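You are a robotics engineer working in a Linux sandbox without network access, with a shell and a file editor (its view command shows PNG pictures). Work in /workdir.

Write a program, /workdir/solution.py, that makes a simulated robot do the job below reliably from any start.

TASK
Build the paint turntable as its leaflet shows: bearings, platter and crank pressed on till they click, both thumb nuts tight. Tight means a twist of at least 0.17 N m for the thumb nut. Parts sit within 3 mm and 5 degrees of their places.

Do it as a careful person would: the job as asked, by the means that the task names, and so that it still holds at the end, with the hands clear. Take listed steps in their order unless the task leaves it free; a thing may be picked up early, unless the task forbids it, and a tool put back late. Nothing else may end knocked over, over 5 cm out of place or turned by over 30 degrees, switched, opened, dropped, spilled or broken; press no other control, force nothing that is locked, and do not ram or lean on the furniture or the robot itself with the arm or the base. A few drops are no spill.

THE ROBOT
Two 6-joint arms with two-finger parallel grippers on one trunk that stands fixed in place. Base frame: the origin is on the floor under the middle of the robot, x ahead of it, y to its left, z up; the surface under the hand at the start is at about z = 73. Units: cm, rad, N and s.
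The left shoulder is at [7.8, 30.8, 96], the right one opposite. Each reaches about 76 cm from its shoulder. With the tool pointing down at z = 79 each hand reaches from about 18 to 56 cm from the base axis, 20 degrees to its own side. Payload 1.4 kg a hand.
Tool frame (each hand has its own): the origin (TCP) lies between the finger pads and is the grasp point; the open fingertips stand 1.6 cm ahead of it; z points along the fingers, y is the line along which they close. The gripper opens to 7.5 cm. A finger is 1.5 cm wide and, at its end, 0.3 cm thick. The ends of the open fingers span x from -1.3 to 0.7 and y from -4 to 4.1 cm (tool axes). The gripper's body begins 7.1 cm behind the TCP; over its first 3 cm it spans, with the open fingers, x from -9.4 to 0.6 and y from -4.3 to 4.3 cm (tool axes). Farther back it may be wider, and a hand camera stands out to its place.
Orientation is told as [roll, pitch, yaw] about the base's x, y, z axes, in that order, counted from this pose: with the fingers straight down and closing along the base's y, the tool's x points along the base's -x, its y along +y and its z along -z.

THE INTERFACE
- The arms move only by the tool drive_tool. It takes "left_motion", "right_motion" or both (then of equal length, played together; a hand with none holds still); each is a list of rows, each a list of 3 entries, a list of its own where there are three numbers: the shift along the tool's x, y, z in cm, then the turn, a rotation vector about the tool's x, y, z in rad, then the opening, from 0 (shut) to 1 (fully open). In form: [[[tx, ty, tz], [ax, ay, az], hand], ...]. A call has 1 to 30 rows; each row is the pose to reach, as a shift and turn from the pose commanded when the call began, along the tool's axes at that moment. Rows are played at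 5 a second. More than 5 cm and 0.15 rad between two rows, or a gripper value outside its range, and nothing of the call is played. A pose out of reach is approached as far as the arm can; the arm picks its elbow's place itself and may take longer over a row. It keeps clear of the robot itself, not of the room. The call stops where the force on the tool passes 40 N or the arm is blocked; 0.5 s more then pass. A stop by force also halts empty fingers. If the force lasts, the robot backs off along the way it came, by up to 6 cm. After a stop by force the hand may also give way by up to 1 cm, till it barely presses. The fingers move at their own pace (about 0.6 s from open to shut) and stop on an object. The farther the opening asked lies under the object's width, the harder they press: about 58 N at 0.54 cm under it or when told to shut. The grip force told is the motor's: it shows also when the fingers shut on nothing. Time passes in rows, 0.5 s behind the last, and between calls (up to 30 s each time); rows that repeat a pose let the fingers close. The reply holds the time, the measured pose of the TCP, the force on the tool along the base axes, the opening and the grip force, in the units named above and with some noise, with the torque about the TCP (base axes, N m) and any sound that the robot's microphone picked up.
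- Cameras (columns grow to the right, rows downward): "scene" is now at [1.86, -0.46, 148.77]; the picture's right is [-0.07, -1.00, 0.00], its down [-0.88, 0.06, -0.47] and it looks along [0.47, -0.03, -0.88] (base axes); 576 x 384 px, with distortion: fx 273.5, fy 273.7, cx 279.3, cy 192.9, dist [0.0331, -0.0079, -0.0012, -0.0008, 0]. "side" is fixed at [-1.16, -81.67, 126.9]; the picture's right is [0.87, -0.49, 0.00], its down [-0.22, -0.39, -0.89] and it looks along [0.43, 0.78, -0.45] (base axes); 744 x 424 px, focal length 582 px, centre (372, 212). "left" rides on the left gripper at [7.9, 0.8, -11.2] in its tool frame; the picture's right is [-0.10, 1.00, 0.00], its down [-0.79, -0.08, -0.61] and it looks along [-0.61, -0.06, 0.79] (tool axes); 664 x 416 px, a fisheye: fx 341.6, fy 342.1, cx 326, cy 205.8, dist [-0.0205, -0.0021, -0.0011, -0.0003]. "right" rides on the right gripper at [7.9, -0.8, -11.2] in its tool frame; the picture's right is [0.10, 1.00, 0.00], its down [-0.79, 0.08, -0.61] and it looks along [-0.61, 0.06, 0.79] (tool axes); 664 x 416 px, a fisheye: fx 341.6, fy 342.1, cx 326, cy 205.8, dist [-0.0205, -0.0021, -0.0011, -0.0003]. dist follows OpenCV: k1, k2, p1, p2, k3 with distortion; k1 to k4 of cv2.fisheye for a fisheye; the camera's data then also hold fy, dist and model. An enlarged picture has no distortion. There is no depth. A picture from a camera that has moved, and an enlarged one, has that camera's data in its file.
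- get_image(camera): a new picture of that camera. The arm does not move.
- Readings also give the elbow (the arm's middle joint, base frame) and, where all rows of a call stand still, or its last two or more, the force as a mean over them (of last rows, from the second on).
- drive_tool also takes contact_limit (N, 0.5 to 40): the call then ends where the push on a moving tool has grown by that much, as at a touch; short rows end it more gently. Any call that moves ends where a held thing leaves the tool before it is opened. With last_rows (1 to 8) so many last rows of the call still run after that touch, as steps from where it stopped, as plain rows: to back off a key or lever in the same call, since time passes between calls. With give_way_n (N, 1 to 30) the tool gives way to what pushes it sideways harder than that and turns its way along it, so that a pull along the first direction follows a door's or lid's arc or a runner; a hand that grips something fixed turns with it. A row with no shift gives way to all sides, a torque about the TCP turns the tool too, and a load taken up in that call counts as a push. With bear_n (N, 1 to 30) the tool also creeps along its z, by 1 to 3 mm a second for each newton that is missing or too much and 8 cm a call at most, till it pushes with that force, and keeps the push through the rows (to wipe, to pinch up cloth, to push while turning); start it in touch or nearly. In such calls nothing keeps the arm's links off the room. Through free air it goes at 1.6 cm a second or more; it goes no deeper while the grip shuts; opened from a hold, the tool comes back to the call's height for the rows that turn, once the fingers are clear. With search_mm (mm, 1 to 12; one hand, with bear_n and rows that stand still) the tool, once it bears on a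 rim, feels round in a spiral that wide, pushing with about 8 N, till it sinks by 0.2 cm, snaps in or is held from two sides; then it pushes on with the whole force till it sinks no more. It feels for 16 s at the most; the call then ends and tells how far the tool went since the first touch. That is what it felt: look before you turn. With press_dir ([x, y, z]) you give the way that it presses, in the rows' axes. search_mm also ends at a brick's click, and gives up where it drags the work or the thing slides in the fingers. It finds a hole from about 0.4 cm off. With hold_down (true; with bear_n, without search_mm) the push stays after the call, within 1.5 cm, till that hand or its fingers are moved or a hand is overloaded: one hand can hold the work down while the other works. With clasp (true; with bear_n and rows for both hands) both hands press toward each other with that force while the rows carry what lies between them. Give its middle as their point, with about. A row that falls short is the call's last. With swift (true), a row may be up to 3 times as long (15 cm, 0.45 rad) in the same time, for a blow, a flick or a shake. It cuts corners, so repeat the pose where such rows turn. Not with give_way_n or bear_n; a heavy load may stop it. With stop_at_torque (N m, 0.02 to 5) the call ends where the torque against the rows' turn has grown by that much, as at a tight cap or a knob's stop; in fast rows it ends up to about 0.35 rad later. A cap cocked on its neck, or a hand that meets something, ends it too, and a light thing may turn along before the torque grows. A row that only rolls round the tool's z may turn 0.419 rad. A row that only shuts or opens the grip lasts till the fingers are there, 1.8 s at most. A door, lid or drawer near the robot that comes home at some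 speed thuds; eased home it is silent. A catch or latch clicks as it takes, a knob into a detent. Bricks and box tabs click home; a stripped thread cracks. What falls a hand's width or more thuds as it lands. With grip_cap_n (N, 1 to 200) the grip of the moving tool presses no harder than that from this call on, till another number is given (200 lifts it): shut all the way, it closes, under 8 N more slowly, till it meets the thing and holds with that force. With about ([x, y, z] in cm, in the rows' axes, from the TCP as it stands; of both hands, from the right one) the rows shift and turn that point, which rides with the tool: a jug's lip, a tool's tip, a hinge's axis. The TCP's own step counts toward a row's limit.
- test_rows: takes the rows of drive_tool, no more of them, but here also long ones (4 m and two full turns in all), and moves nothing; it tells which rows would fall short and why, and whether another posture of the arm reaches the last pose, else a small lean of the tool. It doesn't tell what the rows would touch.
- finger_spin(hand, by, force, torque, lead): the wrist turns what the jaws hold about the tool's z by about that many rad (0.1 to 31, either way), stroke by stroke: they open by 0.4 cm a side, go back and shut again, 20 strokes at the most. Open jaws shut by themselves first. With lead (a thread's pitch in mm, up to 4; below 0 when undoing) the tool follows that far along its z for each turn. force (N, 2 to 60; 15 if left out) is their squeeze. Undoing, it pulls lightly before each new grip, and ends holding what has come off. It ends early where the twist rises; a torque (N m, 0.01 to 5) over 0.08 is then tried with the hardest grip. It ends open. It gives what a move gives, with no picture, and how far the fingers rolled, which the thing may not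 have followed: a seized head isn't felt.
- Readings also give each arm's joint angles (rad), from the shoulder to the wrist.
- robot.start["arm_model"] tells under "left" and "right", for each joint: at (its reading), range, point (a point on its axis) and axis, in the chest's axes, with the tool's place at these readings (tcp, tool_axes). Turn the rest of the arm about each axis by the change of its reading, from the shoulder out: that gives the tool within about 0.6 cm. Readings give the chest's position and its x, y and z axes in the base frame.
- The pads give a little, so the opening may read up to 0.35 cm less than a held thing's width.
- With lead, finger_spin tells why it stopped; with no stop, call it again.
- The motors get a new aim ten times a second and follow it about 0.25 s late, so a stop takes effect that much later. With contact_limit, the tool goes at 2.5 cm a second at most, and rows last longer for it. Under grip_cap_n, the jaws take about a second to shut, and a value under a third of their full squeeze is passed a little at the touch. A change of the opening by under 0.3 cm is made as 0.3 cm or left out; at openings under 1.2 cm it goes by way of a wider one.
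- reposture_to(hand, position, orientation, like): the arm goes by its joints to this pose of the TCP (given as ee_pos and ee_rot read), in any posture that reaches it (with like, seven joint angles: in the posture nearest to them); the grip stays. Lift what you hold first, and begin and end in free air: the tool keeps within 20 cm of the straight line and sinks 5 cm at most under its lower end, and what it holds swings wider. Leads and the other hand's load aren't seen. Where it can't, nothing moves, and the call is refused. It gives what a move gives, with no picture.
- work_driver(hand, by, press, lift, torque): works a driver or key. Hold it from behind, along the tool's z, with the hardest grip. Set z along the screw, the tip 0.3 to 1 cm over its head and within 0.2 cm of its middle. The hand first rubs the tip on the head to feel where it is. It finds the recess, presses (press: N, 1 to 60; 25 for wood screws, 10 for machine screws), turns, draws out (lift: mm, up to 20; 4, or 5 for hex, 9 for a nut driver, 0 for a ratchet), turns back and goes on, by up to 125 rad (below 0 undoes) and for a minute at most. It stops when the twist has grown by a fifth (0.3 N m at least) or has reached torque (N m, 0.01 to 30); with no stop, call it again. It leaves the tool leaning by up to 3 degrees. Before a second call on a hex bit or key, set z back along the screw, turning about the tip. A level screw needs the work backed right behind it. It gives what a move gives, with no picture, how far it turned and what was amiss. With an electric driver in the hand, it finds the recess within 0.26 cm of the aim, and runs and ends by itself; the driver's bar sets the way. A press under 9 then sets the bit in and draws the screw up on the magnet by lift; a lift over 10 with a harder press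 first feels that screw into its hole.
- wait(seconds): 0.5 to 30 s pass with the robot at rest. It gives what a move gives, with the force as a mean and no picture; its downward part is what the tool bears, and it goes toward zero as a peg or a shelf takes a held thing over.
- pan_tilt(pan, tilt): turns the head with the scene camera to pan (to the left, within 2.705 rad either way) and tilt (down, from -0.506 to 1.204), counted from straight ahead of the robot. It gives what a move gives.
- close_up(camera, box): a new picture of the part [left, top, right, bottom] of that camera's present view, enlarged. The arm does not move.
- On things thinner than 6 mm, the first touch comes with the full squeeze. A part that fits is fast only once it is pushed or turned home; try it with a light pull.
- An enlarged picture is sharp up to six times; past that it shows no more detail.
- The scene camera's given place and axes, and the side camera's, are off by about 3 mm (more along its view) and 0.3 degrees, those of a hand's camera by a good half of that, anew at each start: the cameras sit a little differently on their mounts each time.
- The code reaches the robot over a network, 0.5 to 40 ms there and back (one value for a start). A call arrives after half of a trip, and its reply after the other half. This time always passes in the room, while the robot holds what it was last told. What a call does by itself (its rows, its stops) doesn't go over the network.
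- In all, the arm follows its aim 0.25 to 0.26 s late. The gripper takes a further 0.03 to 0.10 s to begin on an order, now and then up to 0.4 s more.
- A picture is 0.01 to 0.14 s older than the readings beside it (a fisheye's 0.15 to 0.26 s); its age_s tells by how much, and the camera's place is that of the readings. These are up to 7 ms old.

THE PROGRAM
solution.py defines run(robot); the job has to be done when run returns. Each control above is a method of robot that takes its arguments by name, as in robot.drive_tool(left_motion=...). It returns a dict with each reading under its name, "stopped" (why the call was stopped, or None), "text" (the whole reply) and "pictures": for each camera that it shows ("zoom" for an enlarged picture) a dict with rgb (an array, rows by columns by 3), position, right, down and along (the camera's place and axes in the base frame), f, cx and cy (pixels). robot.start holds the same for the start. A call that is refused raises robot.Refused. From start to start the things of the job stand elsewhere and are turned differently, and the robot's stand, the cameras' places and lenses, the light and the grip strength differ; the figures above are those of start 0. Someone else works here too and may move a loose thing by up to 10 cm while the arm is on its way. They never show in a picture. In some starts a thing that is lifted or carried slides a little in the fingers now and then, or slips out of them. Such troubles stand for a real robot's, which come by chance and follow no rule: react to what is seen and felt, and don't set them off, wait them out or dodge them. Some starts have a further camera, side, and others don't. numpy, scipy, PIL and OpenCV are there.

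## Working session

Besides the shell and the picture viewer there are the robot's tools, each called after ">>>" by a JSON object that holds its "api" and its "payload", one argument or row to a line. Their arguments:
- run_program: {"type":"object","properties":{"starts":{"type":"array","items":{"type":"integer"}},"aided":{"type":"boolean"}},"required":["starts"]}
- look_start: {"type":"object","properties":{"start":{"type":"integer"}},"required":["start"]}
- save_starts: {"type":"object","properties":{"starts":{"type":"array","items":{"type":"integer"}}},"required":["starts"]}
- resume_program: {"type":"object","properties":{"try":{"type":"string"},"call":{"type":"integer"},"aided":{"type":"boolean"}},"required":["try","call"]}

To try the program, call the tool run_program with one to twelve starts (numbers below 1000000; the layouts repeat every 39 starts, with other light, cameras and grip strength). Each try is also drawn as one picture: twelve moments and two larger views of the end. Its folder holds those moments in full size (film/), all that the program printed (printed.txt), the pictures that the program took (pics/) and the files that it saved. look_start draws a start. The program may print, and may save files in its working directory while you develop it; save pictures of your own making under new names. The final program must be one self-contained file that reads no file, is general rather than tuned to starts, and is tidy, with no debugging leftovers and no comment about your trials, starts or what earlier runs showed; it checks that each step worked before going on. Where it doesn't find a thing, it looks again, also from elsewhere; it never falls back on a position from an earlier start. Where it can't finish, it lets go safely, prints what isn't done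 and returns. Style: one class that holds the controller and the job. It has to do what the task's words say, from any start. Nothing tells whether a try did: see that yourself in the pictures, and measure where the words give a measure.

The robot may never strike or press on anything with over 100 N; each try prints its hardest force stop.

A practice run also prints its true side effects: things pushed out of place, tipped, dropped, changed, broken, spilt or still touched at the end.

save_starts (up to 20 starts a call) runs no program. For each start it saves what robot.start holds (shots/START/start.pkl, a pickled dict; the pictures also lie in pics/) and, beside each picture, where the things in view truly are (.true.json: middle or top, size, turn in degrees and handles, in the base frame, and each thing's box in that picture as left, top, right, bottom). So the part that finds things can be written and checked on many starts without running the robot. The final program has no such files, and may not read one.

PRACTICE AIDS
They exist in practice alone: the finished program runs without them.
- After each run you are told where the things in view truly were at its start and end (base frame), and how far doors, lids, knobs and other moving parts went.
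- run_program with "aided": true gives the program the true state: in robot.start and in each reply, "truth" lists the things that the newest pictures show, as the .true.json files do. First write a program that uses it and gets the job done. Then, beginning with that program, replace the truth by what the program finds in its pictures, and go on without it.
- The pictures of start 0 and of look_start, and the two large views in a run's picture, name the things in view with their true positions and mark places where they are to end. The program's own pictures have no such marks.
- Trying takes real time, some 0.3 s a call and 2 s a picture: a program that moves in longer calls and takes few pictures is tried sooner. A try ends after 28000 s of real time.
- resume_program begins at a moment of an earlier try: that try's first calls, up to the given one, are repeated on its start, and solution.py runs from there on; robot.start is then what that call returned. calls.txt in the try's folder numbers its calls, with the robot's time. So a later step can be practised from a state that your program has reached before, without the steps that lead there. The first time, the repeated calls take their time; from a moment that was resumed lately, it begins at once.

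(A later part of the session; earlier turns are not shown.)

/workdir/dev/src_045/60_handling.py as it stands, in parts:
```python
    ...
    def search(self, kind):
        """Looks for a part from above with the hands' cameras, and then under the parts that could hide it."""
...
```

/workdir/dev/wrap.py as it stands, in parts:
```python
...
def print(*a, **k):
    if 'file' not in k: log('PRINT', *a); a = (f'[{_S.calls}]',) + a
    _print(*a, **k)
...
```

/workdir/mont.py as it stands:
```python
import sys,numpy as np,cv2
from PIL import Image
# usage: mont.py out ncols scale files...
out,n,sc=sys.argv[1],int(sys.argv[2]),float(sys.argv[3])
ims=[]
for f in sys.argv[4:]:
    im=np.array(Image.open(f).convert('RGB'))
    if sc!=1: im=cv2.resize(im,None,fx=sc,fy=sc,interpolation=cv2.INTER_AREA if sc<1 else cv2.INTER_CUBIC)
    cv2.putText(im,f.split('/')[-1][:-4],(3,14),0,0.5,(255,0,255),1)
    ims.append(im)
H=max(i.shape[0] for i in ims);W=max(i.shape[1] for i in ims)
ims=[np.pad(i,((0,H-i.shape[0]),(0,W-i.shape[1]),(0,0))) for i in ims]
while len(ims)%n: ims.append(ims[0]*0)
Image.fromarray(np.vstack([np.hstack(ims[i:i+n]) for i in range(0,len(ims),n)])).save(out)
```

View /workdir/pics/m.png

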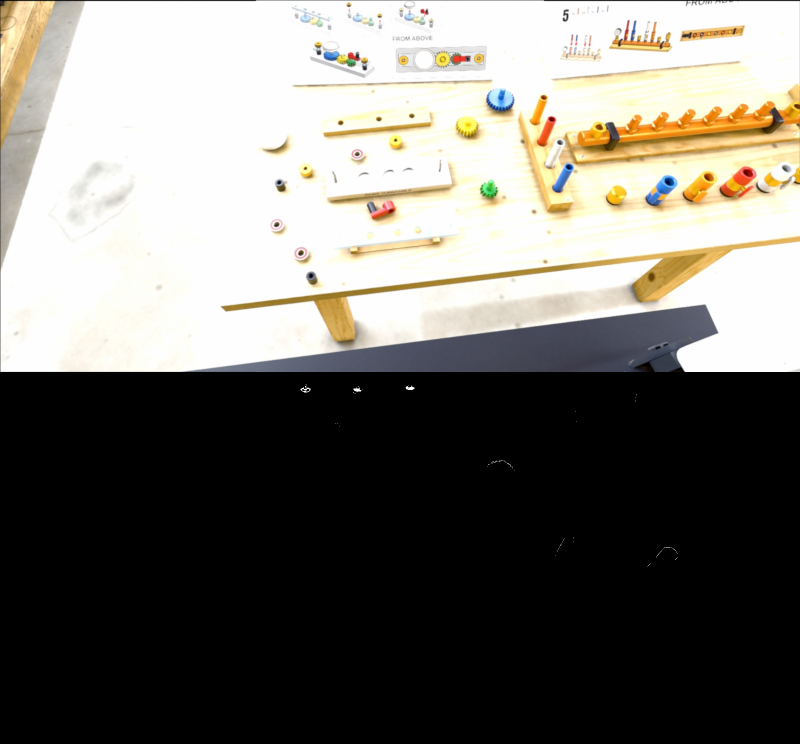

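```bash
cd /workdir && ls runs/045_start109/pics | head -12; python mont.py pics/m.png 2 0.8 runs/045_start109/pics/000_*.png; for r in runs/03[5-9]_* runs/04*; do n=$(grep -cE 'pick\(\w+ green gear .* lean ([2-9][0-9]|1[0-9][0-9])\)' $r/log.txt 2>/dev/null); if [ "${n:-0}" -gt 0 ]; then echo "== $r"; grep -E 'pick\(\w+ green gear|plan_put_down\(\w+, (green|None)|PRINT Setback.*green' $r/log.txt | sed -E 's/ +/ /g; s/F \[[^]]*\]//; s/PRINT Setback: //' | cut -c1-105 | head -9; fi; done
```

```text
000_left.json
000_left.png
000_right.json
000_right.png
000_scene.json
000_scene.png
000_side.json
000_side.png
005_zoom.json
005_zoom.png
006_zoom.json
006_zoom.png
== runs/036_start0
[ 149 187.1] pick(left green gear c0.4 w3.2 tilt4 at [34.84 0.58 73.16] lean 25)
[ 162 203.0] plan_put_down(left, None) -> [27.8 7.61 75.52] w 3.05 
[ 346 423.7] pick(right green gear c0.8 w1.2 tilt7 at [27.17 7.6 73.01] lean 1)
[ 502 600.7] plan_put_down(right, None) -> [ 44.99 -15.24 74.85] w 3.14 
== runs/036_start21
[ 291 358.5] pick(left green gear c10.2 w3.2 tilt48 at [34.88 3.02 75.25] lean 114)
[ 306 381.9] plan_put_down(left, green gear) -> [33.42 7.83 75.21] w 3.04 
[ 321 401.4] pick(right green gear c1.8 w1.2 tilt9 at [33.37 7.5 73.01] lean 1)
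[ 327 417.1] the green gear is not where it was.
[ 339 429.0] pick(right green gear c1.8 w1.2 tilt9 at [33.37 7.5 73.01] lean 1)
[ 342 439.4] the green gear is not where it was.
[ 354 450.8] pick(right green gear c1.8 w1.2 tilt9 at [33.48 7.5 73.01] lean 2)
[ 357 462.2] the green gear is not where it was.
[ 369 473.5] pick(right green gear c1.7 w1.2 tilt9 at [33.34 7.48 73.01] lean 1)
== runs/036_start26
[ 310 369.9] pick(right green gear c1.2 w1.2 tilt8 at [ 38.62 -27.14 73. ] lean 0)
[ 314 380.1] the green gear is not where it was.
[ 326 389.6] pick(right green gear c1.2 w1.2 tilt18 at [ 27.31 -21.35 73.16] lean 25)
[ 329 398.8] the green gear is not where it was.
[ 342 409.4] pick(right green gear c1.3 w1.2 tilt17 at [ 20.07 -18.27 73.16] lean 25)
[ 345 419.7] the green gear is not where it was.
[ 357 429.3] pick(right green gear c1.3 w1.2 tilt26 at [ 20.09 -18.21 73.17] lean 26)
[ 360 441.4] the green gear is not where it was.
[ 373 453.4] pick(right green gear c1.3 w1.2 tilt25 at [ 20.13 -18.18 73.16] lean 25)
== runs/038_start21
[ 327 390.3] pick(left green gear c10.2 w3.2 tilt48 at [34.86 3.02 75.27] lean 114)
[ 341 412.2] plan_put_down(left, green gear) -> [33.41 7.83 75.2 ] w 3.04 
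[ 356 432.2] pick(right green gear c1.8 w1.2 tilt8 at [33.67 7.26 73. ] lean 1)
[ 359 443.3] pick(right green gear c1.3 w1.2 tilt34 at [34.59 7.73 73.62] lean 41)
== runs/039_start0
[ 142 181.0] pick(left green gear c0.4 w3.2 o5.0 tilt0 at [34.77 0.6 73.15] lean 23)
[ 156 199.4] plan_put_down(left, None) -> [27.88 7.64 75.45] w 3.02 
[ 315 405.0] pick(right green gear c0.7 w1.2 o4.5 tilt0 at [27.27 7.42 73. ] lean 0)
== runs/039_start11
[ 84 125.2] pick(right green gear c0.5 w1.2 o4.5 tilt0 at [ 43.25 -39.65 73. ] lean 0)
[ 100 151.0] plan_put_down(right, None) -> [ 50.02 -35.07 77.01] w 1.06 
[ 128 190.4] plan_put_down(right, None) -> [39.87 2.22 77.17] w 1.03 
[ 156 231.2] plan_put_down(right, None) -> [ 44.75 -40.2 77.25] w 1.06 
[ 182 267.9] plan_put_down(right, None) -> [32.56 4.98 75.65] w 5.43 
[ 232 344.8] plan_put_down(left, None) -> [29.86 -4.86 76.93] w 1.06 
[ 258 381.6] plan_put_down(right, None) -> [ 25. -39.96 77.14] w 1.03 
[ 273 397.9] pick(right green gear c0.6 w1.2 o4.5 tilt8 at [ 50.1 -34.7 73. ] lean 0)
[ 292 426.0] plan_put_down(right, None) -> [ 44.96 -40.05 77.2 ] w 1.06 
== runs/039_start6
[ 191 264.2] plan_put_down(right, None) -> [ 42.69 -27.5 75.01] w 2.23 
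[ 309 440.6] plan_put_down(right, None) -> [27.66 2.38 75.17] w 1.48 
[ 324 460.0] pick(right green gear c0.6 w1.2 o4.5 tilt7 at [ 47.03 -34.62 73.02] lean 3)
[ 339 481.2] pick(right green gear c0.7 w1.2 o4.5 tilt3 at [ 47.03 -34.63 73.02] lean 3)
[ 342 492.1] pick(right green gear c17.8 w3.2 o5.0 tilt8 at [ 46.04 -33.87 75.2 ] lean 114)
[ 354 506.1] plan_put_down(right, green gear) -> [ 34.35 -34.99 75.57] w 2.99 
[ 369 526.3] pick(right green gear c0.8 w1.2 o4.5 tilt42 at [ 33.37 -35.64 73.28] lean 42)
[ 372 537.0] pick(right green gear c16.6 w3.2 o5.0 tilt4 at [ 32.3 -35.09 75.44] lean 115)
[ 383 551.0] plan_put_down(right, green gear) -> [ 24.92 -33.08 75.69] w 3.01 
== runs/039_start8
[ 133 203.6] plan_put_down(right, None) -> [30.06 4.96 75.67] w 5.45 
[ 234 390.0] plan_put_down(right, None) -> [ 49.96 -35.15 77.11] w 1.05 
[ 249 409.4] pick(right green gear c1.8 w1.2 o4.5 tilt32 at [ 61.29 -16.76 73. ] lean 0)
[ 264 436.3] plan_put_down(right, None) -> [52.09 -0.31 77.14] w 1.05 
[ 291 480.5] plan_put_down(left, None) -> [44.93 2.42 75.66] w 5.42 
[ 362 626.7] plan_put_down(right, None) -> [ 52.49 -42.56 77.18] w 1.05 
[ 377 646.5] pick(left green gear c1.6 w1.2 o4.5 tilt31 at [52.17 -0.58 73.01] lean 1)
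[ 391 674.9] plan_put_down(left, None) -> [54.5 5. 77.04] w 1.02 
[ 420 719.8] plan_put_down(left, None) -> [34.83 5.06 75.84] w 5.5 
== runs/040_start23
[ 379 458.8] pick(left green gear c11.0 w3.2 o5.0 tilt52 at [56.36 10.64 75.23] lean 113)
[ 399 485.9] plan_put_down(left, green gear) -> [39.61 19.32 75.38] w 3.07 
[ 414 507.6] pick(left green gear c2.0 w1.2 o4.5 tilt34 at [37.64 14.63 73.25] lean 40)
[ 417 519.1] the green gear is not where it was.
[ 429 531.1] pick(left green gear c2.0 w1.2 o4.5 tilt37 at [35.12 7.36 73.26] lean 41)
== runs/041_start47
[ 264 319.1] pick(right green gear c4.2 w1.2 o4.5 tilt31 at [ 61.74 -16.21 73.01] lean 1)
[ 267 322.6] the green gear is not where it was.
[ 278 332.5] pick(right green gear c11.0 w3.2 o5.0 tilt52 at [ 64.19 -12.08 75.23] lean 113)
[ 282 345.1] pick(right green gear c21.2 w3.2 o5.0 tilt53 at [ 64.34 -11.25 75.76] lean 115)
[ 301 365.4] plan_put_down(right, green gear) -> [39.03 0.81 75.1 ] w 2.99 
[ 317 388.0] pick(right green gear c1.6 w1.2 o4.5 tilt31 at [39.31 1.06 73.25] lean 39)
== runs/042_start39
[ 166 204.5] pick(left green gear c0.4 w1.2 o4.5 tilt7 at [35.23 1.1 73.15] lean 23)
[ 181 221.9] plan_put_down(left, None) -> [27.96 7.67 77.07] w 1.05 
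[ 352 431.0] pick(right green gear c0.7 w1.2 o4.5 tilt8 at [27.43 7.42 73.01] lean 1)
== runs/042_start60
[ 295 363.5] pick(left green gear c10.3 w3.2 o5.0 tilt52 at [34.49 2.55 75.26] lean 114)
[ 309 387.6] plan_put_down(left, green gear) -> [37.95 8.28 75.42] w 3.02 
[ 324 409.1] pick(right green gear c1.4 w1.2 o4.5 tilt47 at [40.83 12.31 73.25] lean 40)
[ 327 421.4] the green gear is not where it was.
[ 339 434.3] pick(right green gear c1.5 w1.2 o4.5 tilt48 at [44.89 19.67 73.25] lean 40)
== runs/042_start65
[ 263 324.7] pick(right green gear c1.1 w1.2 o4.5 tilt7 at [ 38.08 -27.02 73. ] lean 1)
[ 267 334.8] the green gear is not where it was.
[ 279 344.9] pick(right green gear c1.7 w1.2 o4.5 tilt28 at [ 43.12 -20.6 73.25] lean 40)
[ 283 355.9] the green gear is not where it was.
[ 295 366.6] pick(right green gear c1.2 w1.2 o4.5 tilt34 at [ 37.44 -13.63 73.25] lean 40)
== runs/043_start49
[ 297 339.2] pick(right green gear c0.7 w1.2 o4.5 tilt0 at [ 32.76 -35.61 73. ] lean 0)
[ 301 343.5] the green gear is not where it was.
[ 313 353.2] pick(right green gear c1.0 w1.2 o4.5 tilt22 at [ 43.16 -41.48 73.14] lean 22)
[ 318 364.3] pick(right green gear c17.5 w3.2 o5.0 tilt28 at [ 41.42 -40.26 75.26] lean 114)
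[ 329 378.3] plan_put_down(right, green gear) -> [ 32.75 -39.01 75.49] w 3.0 
[ 344 398.8] pick(right green gear c3.2 w1.2 o4.5 tilt37 at [ 34.12 -39.24 73.48] lean 50)
[ 349 411.7] pick(right green gear c10.2 w3.2 o5.0 tilt28 at [ 33.23 -38.14 75.2 ] lean 111)
[ 360 428.6] plan_put_down(right, green gear) -> [ 34.19 -35.68 75.23] w 3.03 
[ 375 449.8] pick(right green gear c1.0 w1.2 o4.5 tilt40 at [ 31.38 -38.91 73.25] lean 40)
== runs/045_start78
[ 151 184.5] pick(left green gear c0.4 w3.2 o5.0 tilt4 at [34.39 0.81 73.15] lean 23)
[ 165 201.0] plan_put_down(left, None) -> [42.65 -4.77 75.48] w 2.97 
[ 334 412.9] pick(right green gear c0.6 w1.2 o4.5 tilt1 at [42.2 -4.74 73.01] lean 1)
== runs/045_start81
[ 282 344.5] plan_put_down(right, None) -> [ 42.65 -30.12 77.05] w 1.07 
[ 316 393.4] plan_put_down(right, None) -> [52.11 -3.16 76.99] w 1.07 
[ 480 594.4] pick(right green gear c4.4 w1.2 o4.5 tilt31 at [56.72 2.39 73.01] lean 1)
[ 495 613.9] the fingers miss the green gear.
[ 527 657.0] plan_put_down(left, None) -> [54.2 3.29 74.81] w 1.52 
[ 542 675.3] pick(left green gear c12.1 w3.2 o5.0 tilt49 at [70.22 8.83 75.23] lean 112)
[ 554 698.1] plan_put_down(left, green gear) -> [50.18 3.5 75.5 ] w 3.03 
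[ 569 718.1] pick(right green gear c1.2 w1.2 o4.5 tilt40 at [51.37 8.08 73.25] lean 40)
[ 574 732.4] the green gear is not where it was.
== runs/045_start99
[ 260 331.2] pick(left green gear c10.3 w3.2 o5.0 tilt52 at [35. 3.13 75.25] lean 114)
[ 274 355.4] plan_put_down(left, green gear) -> [40.39 3.18 75.49] w 3.04 
[ 289 376.0] pick(right green gear c1.5 w1.2 o4.5 tilt33 at [43.16 7.17 73.25] lean 40)
[ 292 388.1] the green gear is not where it was.
[ 304 400.3] pick(right green gear c1.5 w1.2 o4.5 tilt48 at [48.68 15.48 73.25] lean 40)
[ 309 414.5] the green gear is not where it was.
[ 354 478.6] plan_put_down(left, None) -> [39.82 7.58 76.02] w 5.43 
[ 369 496.1] no green gear is in sight.
[ 407 549.8] plan_put_down(left, None) -> [40.05 0.07 75.76] w 5.5 
```

View /workdir/pics/m.png

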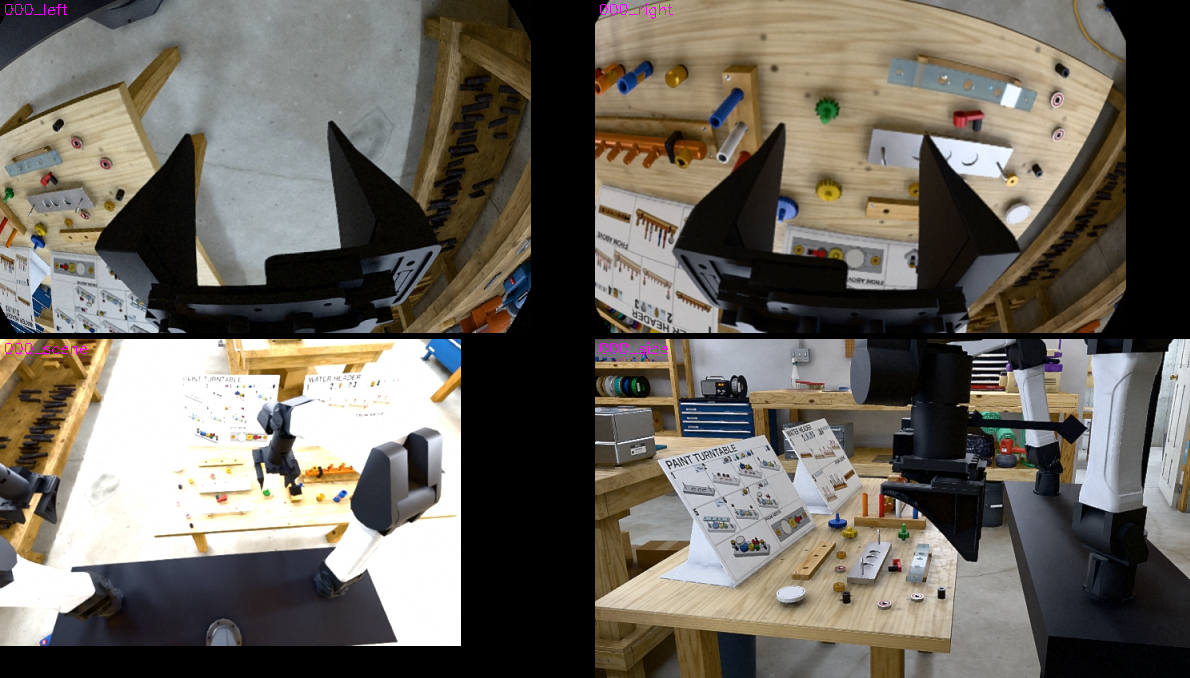

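```bash
cd /workdir
cat dev/x5.py; python - <<'EOF'
import glob,cv2,numpy as np,os,re
seen={}
for d in sorted(glob.glob('/workdir/runs/*_start*'))+sorted(glob.glob('/workdir/shots/*')):
    s=int(re.search(r'(\d+)$',d)[1])
    for c in ('scene','right','left'):
        f=glob.glob(f'{d}/pics/000_{c}.png')
        if f and (s,c) not in seen:
            im=cv2.imread(f[0]); seen[s,c]=(np.mean(im.min(2)>245),np.median(im))
for c in ('scene','right','left'):
    L=sorted([(v[0],v[1],s) for (s,k),v in seen.items() if k==c],reverse=True)
    print(c,len(L),'most saturated',[(s,round(a,3),int(m)) for a,m,s in L[:7]],'darkest',[(s,int(m)) for a,m,s in sorted(L,key=lambda x:x[1])[:4]], 'median', np.median([m for a,m,s in L]))
EOF
```

```text
def run(robot):
    t0 = time.time()
    try: Builder(_Robot(robot)).build()
    except Exception: log(traceback.format_exc()); raise
    finally: log('real', round(time.time() - t0), 'cpu', round(time.process_time()), 'rss', __import__('resource').getrusage(0).ru_maxrss // 1000)
scene 94 most saturated [(109, np.float64(0.416), 234), (103, np.float64(0.061), 155), (35, np.float64(0.043), 149), (65, np.float64(0.016), 121), (56, np.float64(0.013), 119), (42, np.float64(0.011), 143), (15, np.float64(0.009), 125)] darkest [(7, 87), (34, 88), (16, 91), (94, 96)] median 124.0
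right 94 most saturated [(32, np.float64(0.123), 181), (28, np.float64(0.117), 175), (6, np.float64(0.02), 141), (84, np.float64(0.015), 119), (67, np.float64(0.013), 130), (71, np.float64(0.012), 133), (15, np.float64(0.011), 148)] darkest [(24, 85), (48, 101), (66, 102), (89, 103)] median 122.0
left 94 most saturated [(30, np.float64(0.076), 196), (20, np.float64(0.051), 175), (17, np.float64(0.042), 165), (65, np.float64(0.027), 165), (29, np.float64(0.013), 155), (25, np.float64(0.012), 164), (70, np.float64(0.009), 134)] darkest [(56, 93), (18, 104), (14, 109), (44, 110)] median 133.0
```

```bash
cd /workdir && cat src/30_vision.py | sed -n 1,240p | grep -vE '^\s*$' | sed -n '1,62p;140,215p'; grep -n "PARK\b\|PAD =\|PALM" src/10_geometry.py src/20_shapes.py | head
```

```text
# ---------------------------------------------------------------- fitting a shape to a picture
def make_view(picture, camera):
    """An enlarged (undistorted) picture with the pose of its camera."""
    return SimpleNamespace(image=cv2.GaussianBlur(picture['rgb'].astype(np.float32), (0, 0), 0.7), camera=camera,
                           f=float(picture['f']), centre=np.array([picture['cx'], picture['cy']], float))
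def camera_of(picture):
    axes = np.array([picture['right'], picture['down'], picture['along']]).T
    return pose(picture['position'], Rotation.from_matrix(axes).as_rotvec())
def shrunk(view, factor):
    if factor > 0.8:
        return view
    image = cv2.resize(view.image, None, fx=factor, fy=factor, interpolation=cv2.INTER_AREA)
    return SimpleNamespace(image=image, camera=view.camera, f=view.f * factor,
                           centre=(view.centre + 0.5) * factor - 0.5)
def window(view, points, margin):
    """The part of a view that shows these points and so many cm around them."""
    points = apply(inv(view.camera), points)
    flat, size = pixels(view, points), np.array(view.image.shape[1::-1])
    pad = margin * view.f / max(np.median(points[:, 2]), 5) + 16
    low = np.clip(flat.min(0) - pad, 0, size - 32).astype(int)
    high = np.clip(flat.max(0) + pad, low + 32, size).astype(int)
    return SimpleNamespace(image=view.image[low[1]:high[1], low[0]:high[0]], camera=view.camera, f=view.f,
                           centre=view.centre - low)
def pixels(view, points):
    """Where points given in the camera's frame appear."""
    return view.centre + view.f * points[..., :2] / np.maximum(points[..., 2:], 0.5)
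def ray_to_level(view, pixel, height):
    """The point at this height that appears at this pixel."""
    ray = view.camera[:3, :3] @ np.r_[(pixel - view.centre) / view.f, 1]
    return view.camera[:3, 3] + ray * (height - view.camera[2, 3]) / ray[2]
def tone_of(colours, tone):
    """A weighted sum of the colours' logarithms; its steps do not depend on colour cast or exposure."""
    return np.log(colours + 12) @ np.asarray(tone, np.float32)
def sample(image, places):
    places = places.astype(np.float32)
    return cv2.remap(image, places[..., 0], places[..., 1], cv2.INTER_LINEAR, borderMode=cv2.BORDER_REPLICATE)
def paint(view, place, pieces, mask=None):
    """Draws pieces into a mask. Returns it with the corners of each piece's outline, in the camera's frame."""
    if mask is None:
        mask = np.zeros(view.image.shape[:2], np.uint8)
    to_camera, loops = inv(view.camera) @ place, []
    for piece in pieces:
        corners = apply(to_camera, piece)
        flat = pixels(view, corners).astype(np.float32)
        order = cv2.convexHull(flat, returnPoints=False)[:, 0]
        cv2.fillConvexPoly(mask, np.round(flat[order] * 16).astype(np.int32), 1, cv2.LINE_8, 4)
        loops.append(corners[order])
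    return mask, loops
def outline(view, place, patches, hidden=None):
    """Points on the visible borders of a thing's patches: camera-frame points, outward normals and tones."""
    height, width = view.image.shape[:2]
    found, eye = [np.zeros((0, 8))], apply(inv(place), view.camera[:3, 3])
    for patch in patches:
        if patch.facing * (eye - patch.pieces[0][0])[2] < 0.2 * abs(patch.facing) * norm(eye):
            continue
        mask, loops = paint(view, place, patch.pieces)
        begin, end = np.vstack(loops), np.vstack([np.roll(loop, -1, 0) for loop in loops])
        length = np.r_[0, np.cumsum(norm(end - begin, axis=1))]
        step = max(2.5 * np.median(begin[:, 2]) / view.f, length[-1] / (150 + 40 * len(loops)))
        along = np.arange(step / 2, length[-1], step)
        side = np.searchsorted(length, along) - 1
        share = (along - length[side]) / (length[side + 1] - length[side])
        total += cv2.matchTemplate(field, template, cv2.TM_CCORR) / len(points)
    shifts = np.arange(-span, span + 1)
    total *= 1 - 0.15 * (shifts ** 2 + shifts[:, None] ** 2) / span ** 2
    _, score, _, best = cv2.minMaxLoc(total)
    shift = view.camera[:3, :3] @ np.r_[(np.array(best) - span) * depth / view.f, 0]
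    return pose(shift) @ place, score
def seen_aside(view, place, shifted):
    """A pose swung about the camera till it appears where the shifted one does."""
    first, second = (each[:3, 3] - view.camera[:3, 3] for each in (place, shifted))
    swing = pose(view.camera[:3, 3], np.cross(first / norm(first), second / norm(second)))
    return swing @ pose(-view.camera[:3, 3]) @ place
def distinct(found, corners):
    """Fits from the best down, without those that repeat a better one or score under half of the best."""
    found, kept = sorted(found, key=lambda entry: -entry[1]), []
    for entry in found:
        new = all(np.abs(apply(entry[0] - other[0], corners)).max() > 0.05 for other in kept)
        if new and entry[1] >= found[0][1] / 2:
            kept.append(entry)
    return kept
def fit(view, guesses, patches, reach, spread, blockers=()):
    """The best fit of a thing among guesses that may be off by reach. blockers are (pose, pieces) in the way."""
    depth = apply(inv(view.camera), guesses[0][:3, 3])[2]
    corners = np.vstack([piece for patch in patches for piece in patch.pieces])
    view = window(view, np.vstack([apply(guess, corners) for guess in guesses]), reach + 0.3)
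    levels = [shrunk(view, depth / view.f / size) for size in (0.07, 0.035, 0.018)]
    masks = []
    for each in levels:
        mask = np.zeros(each.image.shape[:2], np.uint8)
        for place, pieces in blockers:
            paint(each, place, pieces, mask)
        margin = 2 * int(0.08 * each.f / depth + 1) + 1
        masks.append(cv2.dilate(mask, np.ones((margin, margin), np.uint8)))
    slid = sorted(((*slide(levels[0], guess, patches, reach, masks[0]), guess) for guess in guesses),
                  key=lambda entry: -entry[1])
    starts = [(place, guess, (4, 2.5, 2)) for place, _, guess in slid[:4]]
    if norm(np.ptp(corners, axis=0)) * max(spread[3:]) > 0.9:
        starts += [(start, guess, reaches) for place, guess, _ in starts
                   for start in (place, seen_aside(view, guess, place))
                   for reaches in ((8, 6, 4, 3, 2), (14, 11, 8, 6, 4, 3, 2))]
    starts.append((guesses[0], guesses[0], (4, 2.5, 2)))
    found = [(*refine(levels[0], place, patches, guess, spread, masks[0], reaches), guess)
             for place, guess, reaches in starts]
    for k in (1, 2):
        if levels[k].f > levels[k - 1].f:
            found = [(*refine(levels[k], place, patches, guess, spread, masks[k], (3, 2, 2)), guess)
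                     for place, _, _, guess in distinct(found, corners)[:5 - 2 * k]]
    place, score, count, _ = max(found, key=lambda entry: entry[1])
    return SimpleNamespace(place=place, score=score, count=count)
def mosaic(pictures):
    """Joins enlarged pictures from one resting camera into one view."""
    f = float(np.mean([picture['f'] for picture in pictures]))
    sizes = [np.array(picture['rgb'].shape[1::-1]) for picture in pictures]
    centres = [np.array([picture['cx'], picture['cy']]) for picture in pictures]
    low = np.min([-centre * f / picture['f'] for centre, picture in zip(centres, pictures)], 0)
    high = np.max([(size - centre) * f / picture['f'] for size, centre, picture in zip(sizes, centres, pictures)], 0)
    size = tuple(int(extent) for extent in high - low)
    total = np.zeros(size[::-1] + (4,), np.float32)
    for centre, picture in zip(centres, pictures):
        rows, columns = (np.minimum(np.arange(n), np.arange(n)[::-1]) for n in picture['rgb'].shape[:2])
        weight = np.outer(rows, columns)[..., None].astype(np.float32)
        scale = f / picture['f']
        placing = np.c_[scale * np.eye(2), -low - scale * centre]
        total += cv2.warpAffine(np.dstack([picture['rgb'] * weight, weight]), placing, size)
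    joined = {'rgb': total[..., :3] / np.maximum(total[..., 3:], 1e-3), 'f': f, 'cx': -low[0], 'cy': -low[1]}
    return make_view(joined, camera_of(pictures[0]))
src/10_geometry.py:17:PAD = np.array([0.1, 0, 1.15])  # the middle of the grip, in the tool's frame
src/10_geometry.py:19:PARK = np.array([-1.35, 0.05, 1.8, 1.15, np.pi / 2, 0])
src/20_shapes.py:47:PALM = [block((-10, 0.7), (-4.3, 4.3), (-8.6, -5.9)), turned((3.1, -8.6), (4.2, -28), x=-4.4, corners=12)]
src/20_shapes.py:51:BODY_SKIN = skin(PALM + CAMERA, 2.0)
```

```bash
cd /workdir; ls; ls src dev | head -120; wc -l src/*; cat mk.sh; cat dev/x5.py
```

```text
__pycache__
_e.py
dev
lg.sh
mk.sh
mont.py
pics
runs
sheet.py
shots
solution.py
src
start0
sub.py
summ.py
summ2.py
dev:
006_start12.pkl
006_start31.pkl
a.txt
b.txt
bench.py
bundle.py
c1.py
c2.py
c3.py
c4.py
c5.py
c6.py
c7.py
c8.py
c9.py
dims.py
e1.py
e2.py
e3.py
e4.py
e5.py
e6.py
e7.py
e8.py
kin0.py
lib0.py
load.py
nutc0.pkl
nutc1.pkl
nutr0.pkl
nutr1.pkl
nuts.sh
sol_040.py
src_040
src_041
src_042
src_043
src_044
src_045
src_ctx4
src_ctx5
src_ctx6
src_ctx7
src_ctx8
src_pre_tidy
stat.py
sv0.pkl
sv1.pkl
sv10.pkl
sv11.pkl
sv12.pkl
sv2.pkl
sv21.pkl
sv3.pkl
sv4.pkl
sv5.pkl
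sv6.pkl
sv7.pkl
sv8.pkl
sv9.pkl
t1.py
t10.py
t11.py
t12.py
t13.py
t14.py
t15.py
t16.py
t17.py
t18.py
t19.py
t2.py
t20.py
t21.py
t22.py
t23.py
t24.py
t25.py
t26.py
t27.py
t28.py
t29.py
t3.py
t30.py
t31.py
t32.py
t33.py
t34.py
t35.py
t36.py
t37.py
t38.py
t39.py
t4.py
t40.py
t41.py
t42.py
t43.py
t44.py
t45.py
t46.py
t47.py
t48.py
t5.py
t50.py
t51.py
t52.py
t53.py
t6.py
t7.py
t8.py
t9.py
vis0.py
wrap.py
x1.py
x2.py
x3.py
x4.py
x5.py
   184 src/10_geometry.py
    60 src/20_shapes.py
    95 src/25_parts.py
   240 src/30_vision.py
   191 src/35_survey.py
   201 src/40_planning.py
   225 src/50_control.py
   140 src/55_looking.py
   274 src/60_handling.py
    90 src/65_placing.py
   159 src/70_fitting.py
    72 src/75_nuts.py
    76 src/80_job.py
     4 src/90_run.py
  2011 total
#!/bin/sh
# mk.sh [dev script]: builds solution.py from src (with the dev wrapper and script if one is given)
cd /workdir
if [ -n "$1" ]; then cat src/[1-8]*.py dev/wrap.py "$1" > solution.py; else cat src/*.py > solution.py; fi
python -m py_compile solution.py
def run(robot):
    t0 = time.time()
    try: Builder(_Robot(robot)).build()
    except Exception: log(traceback.format_exc()); raise
    finally: log('real', round(time.time() - t0), 'cpu', round(time.process_time()), 'rss', __import__('resource').getrusage(0).ru_maxrss // 1000)
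```

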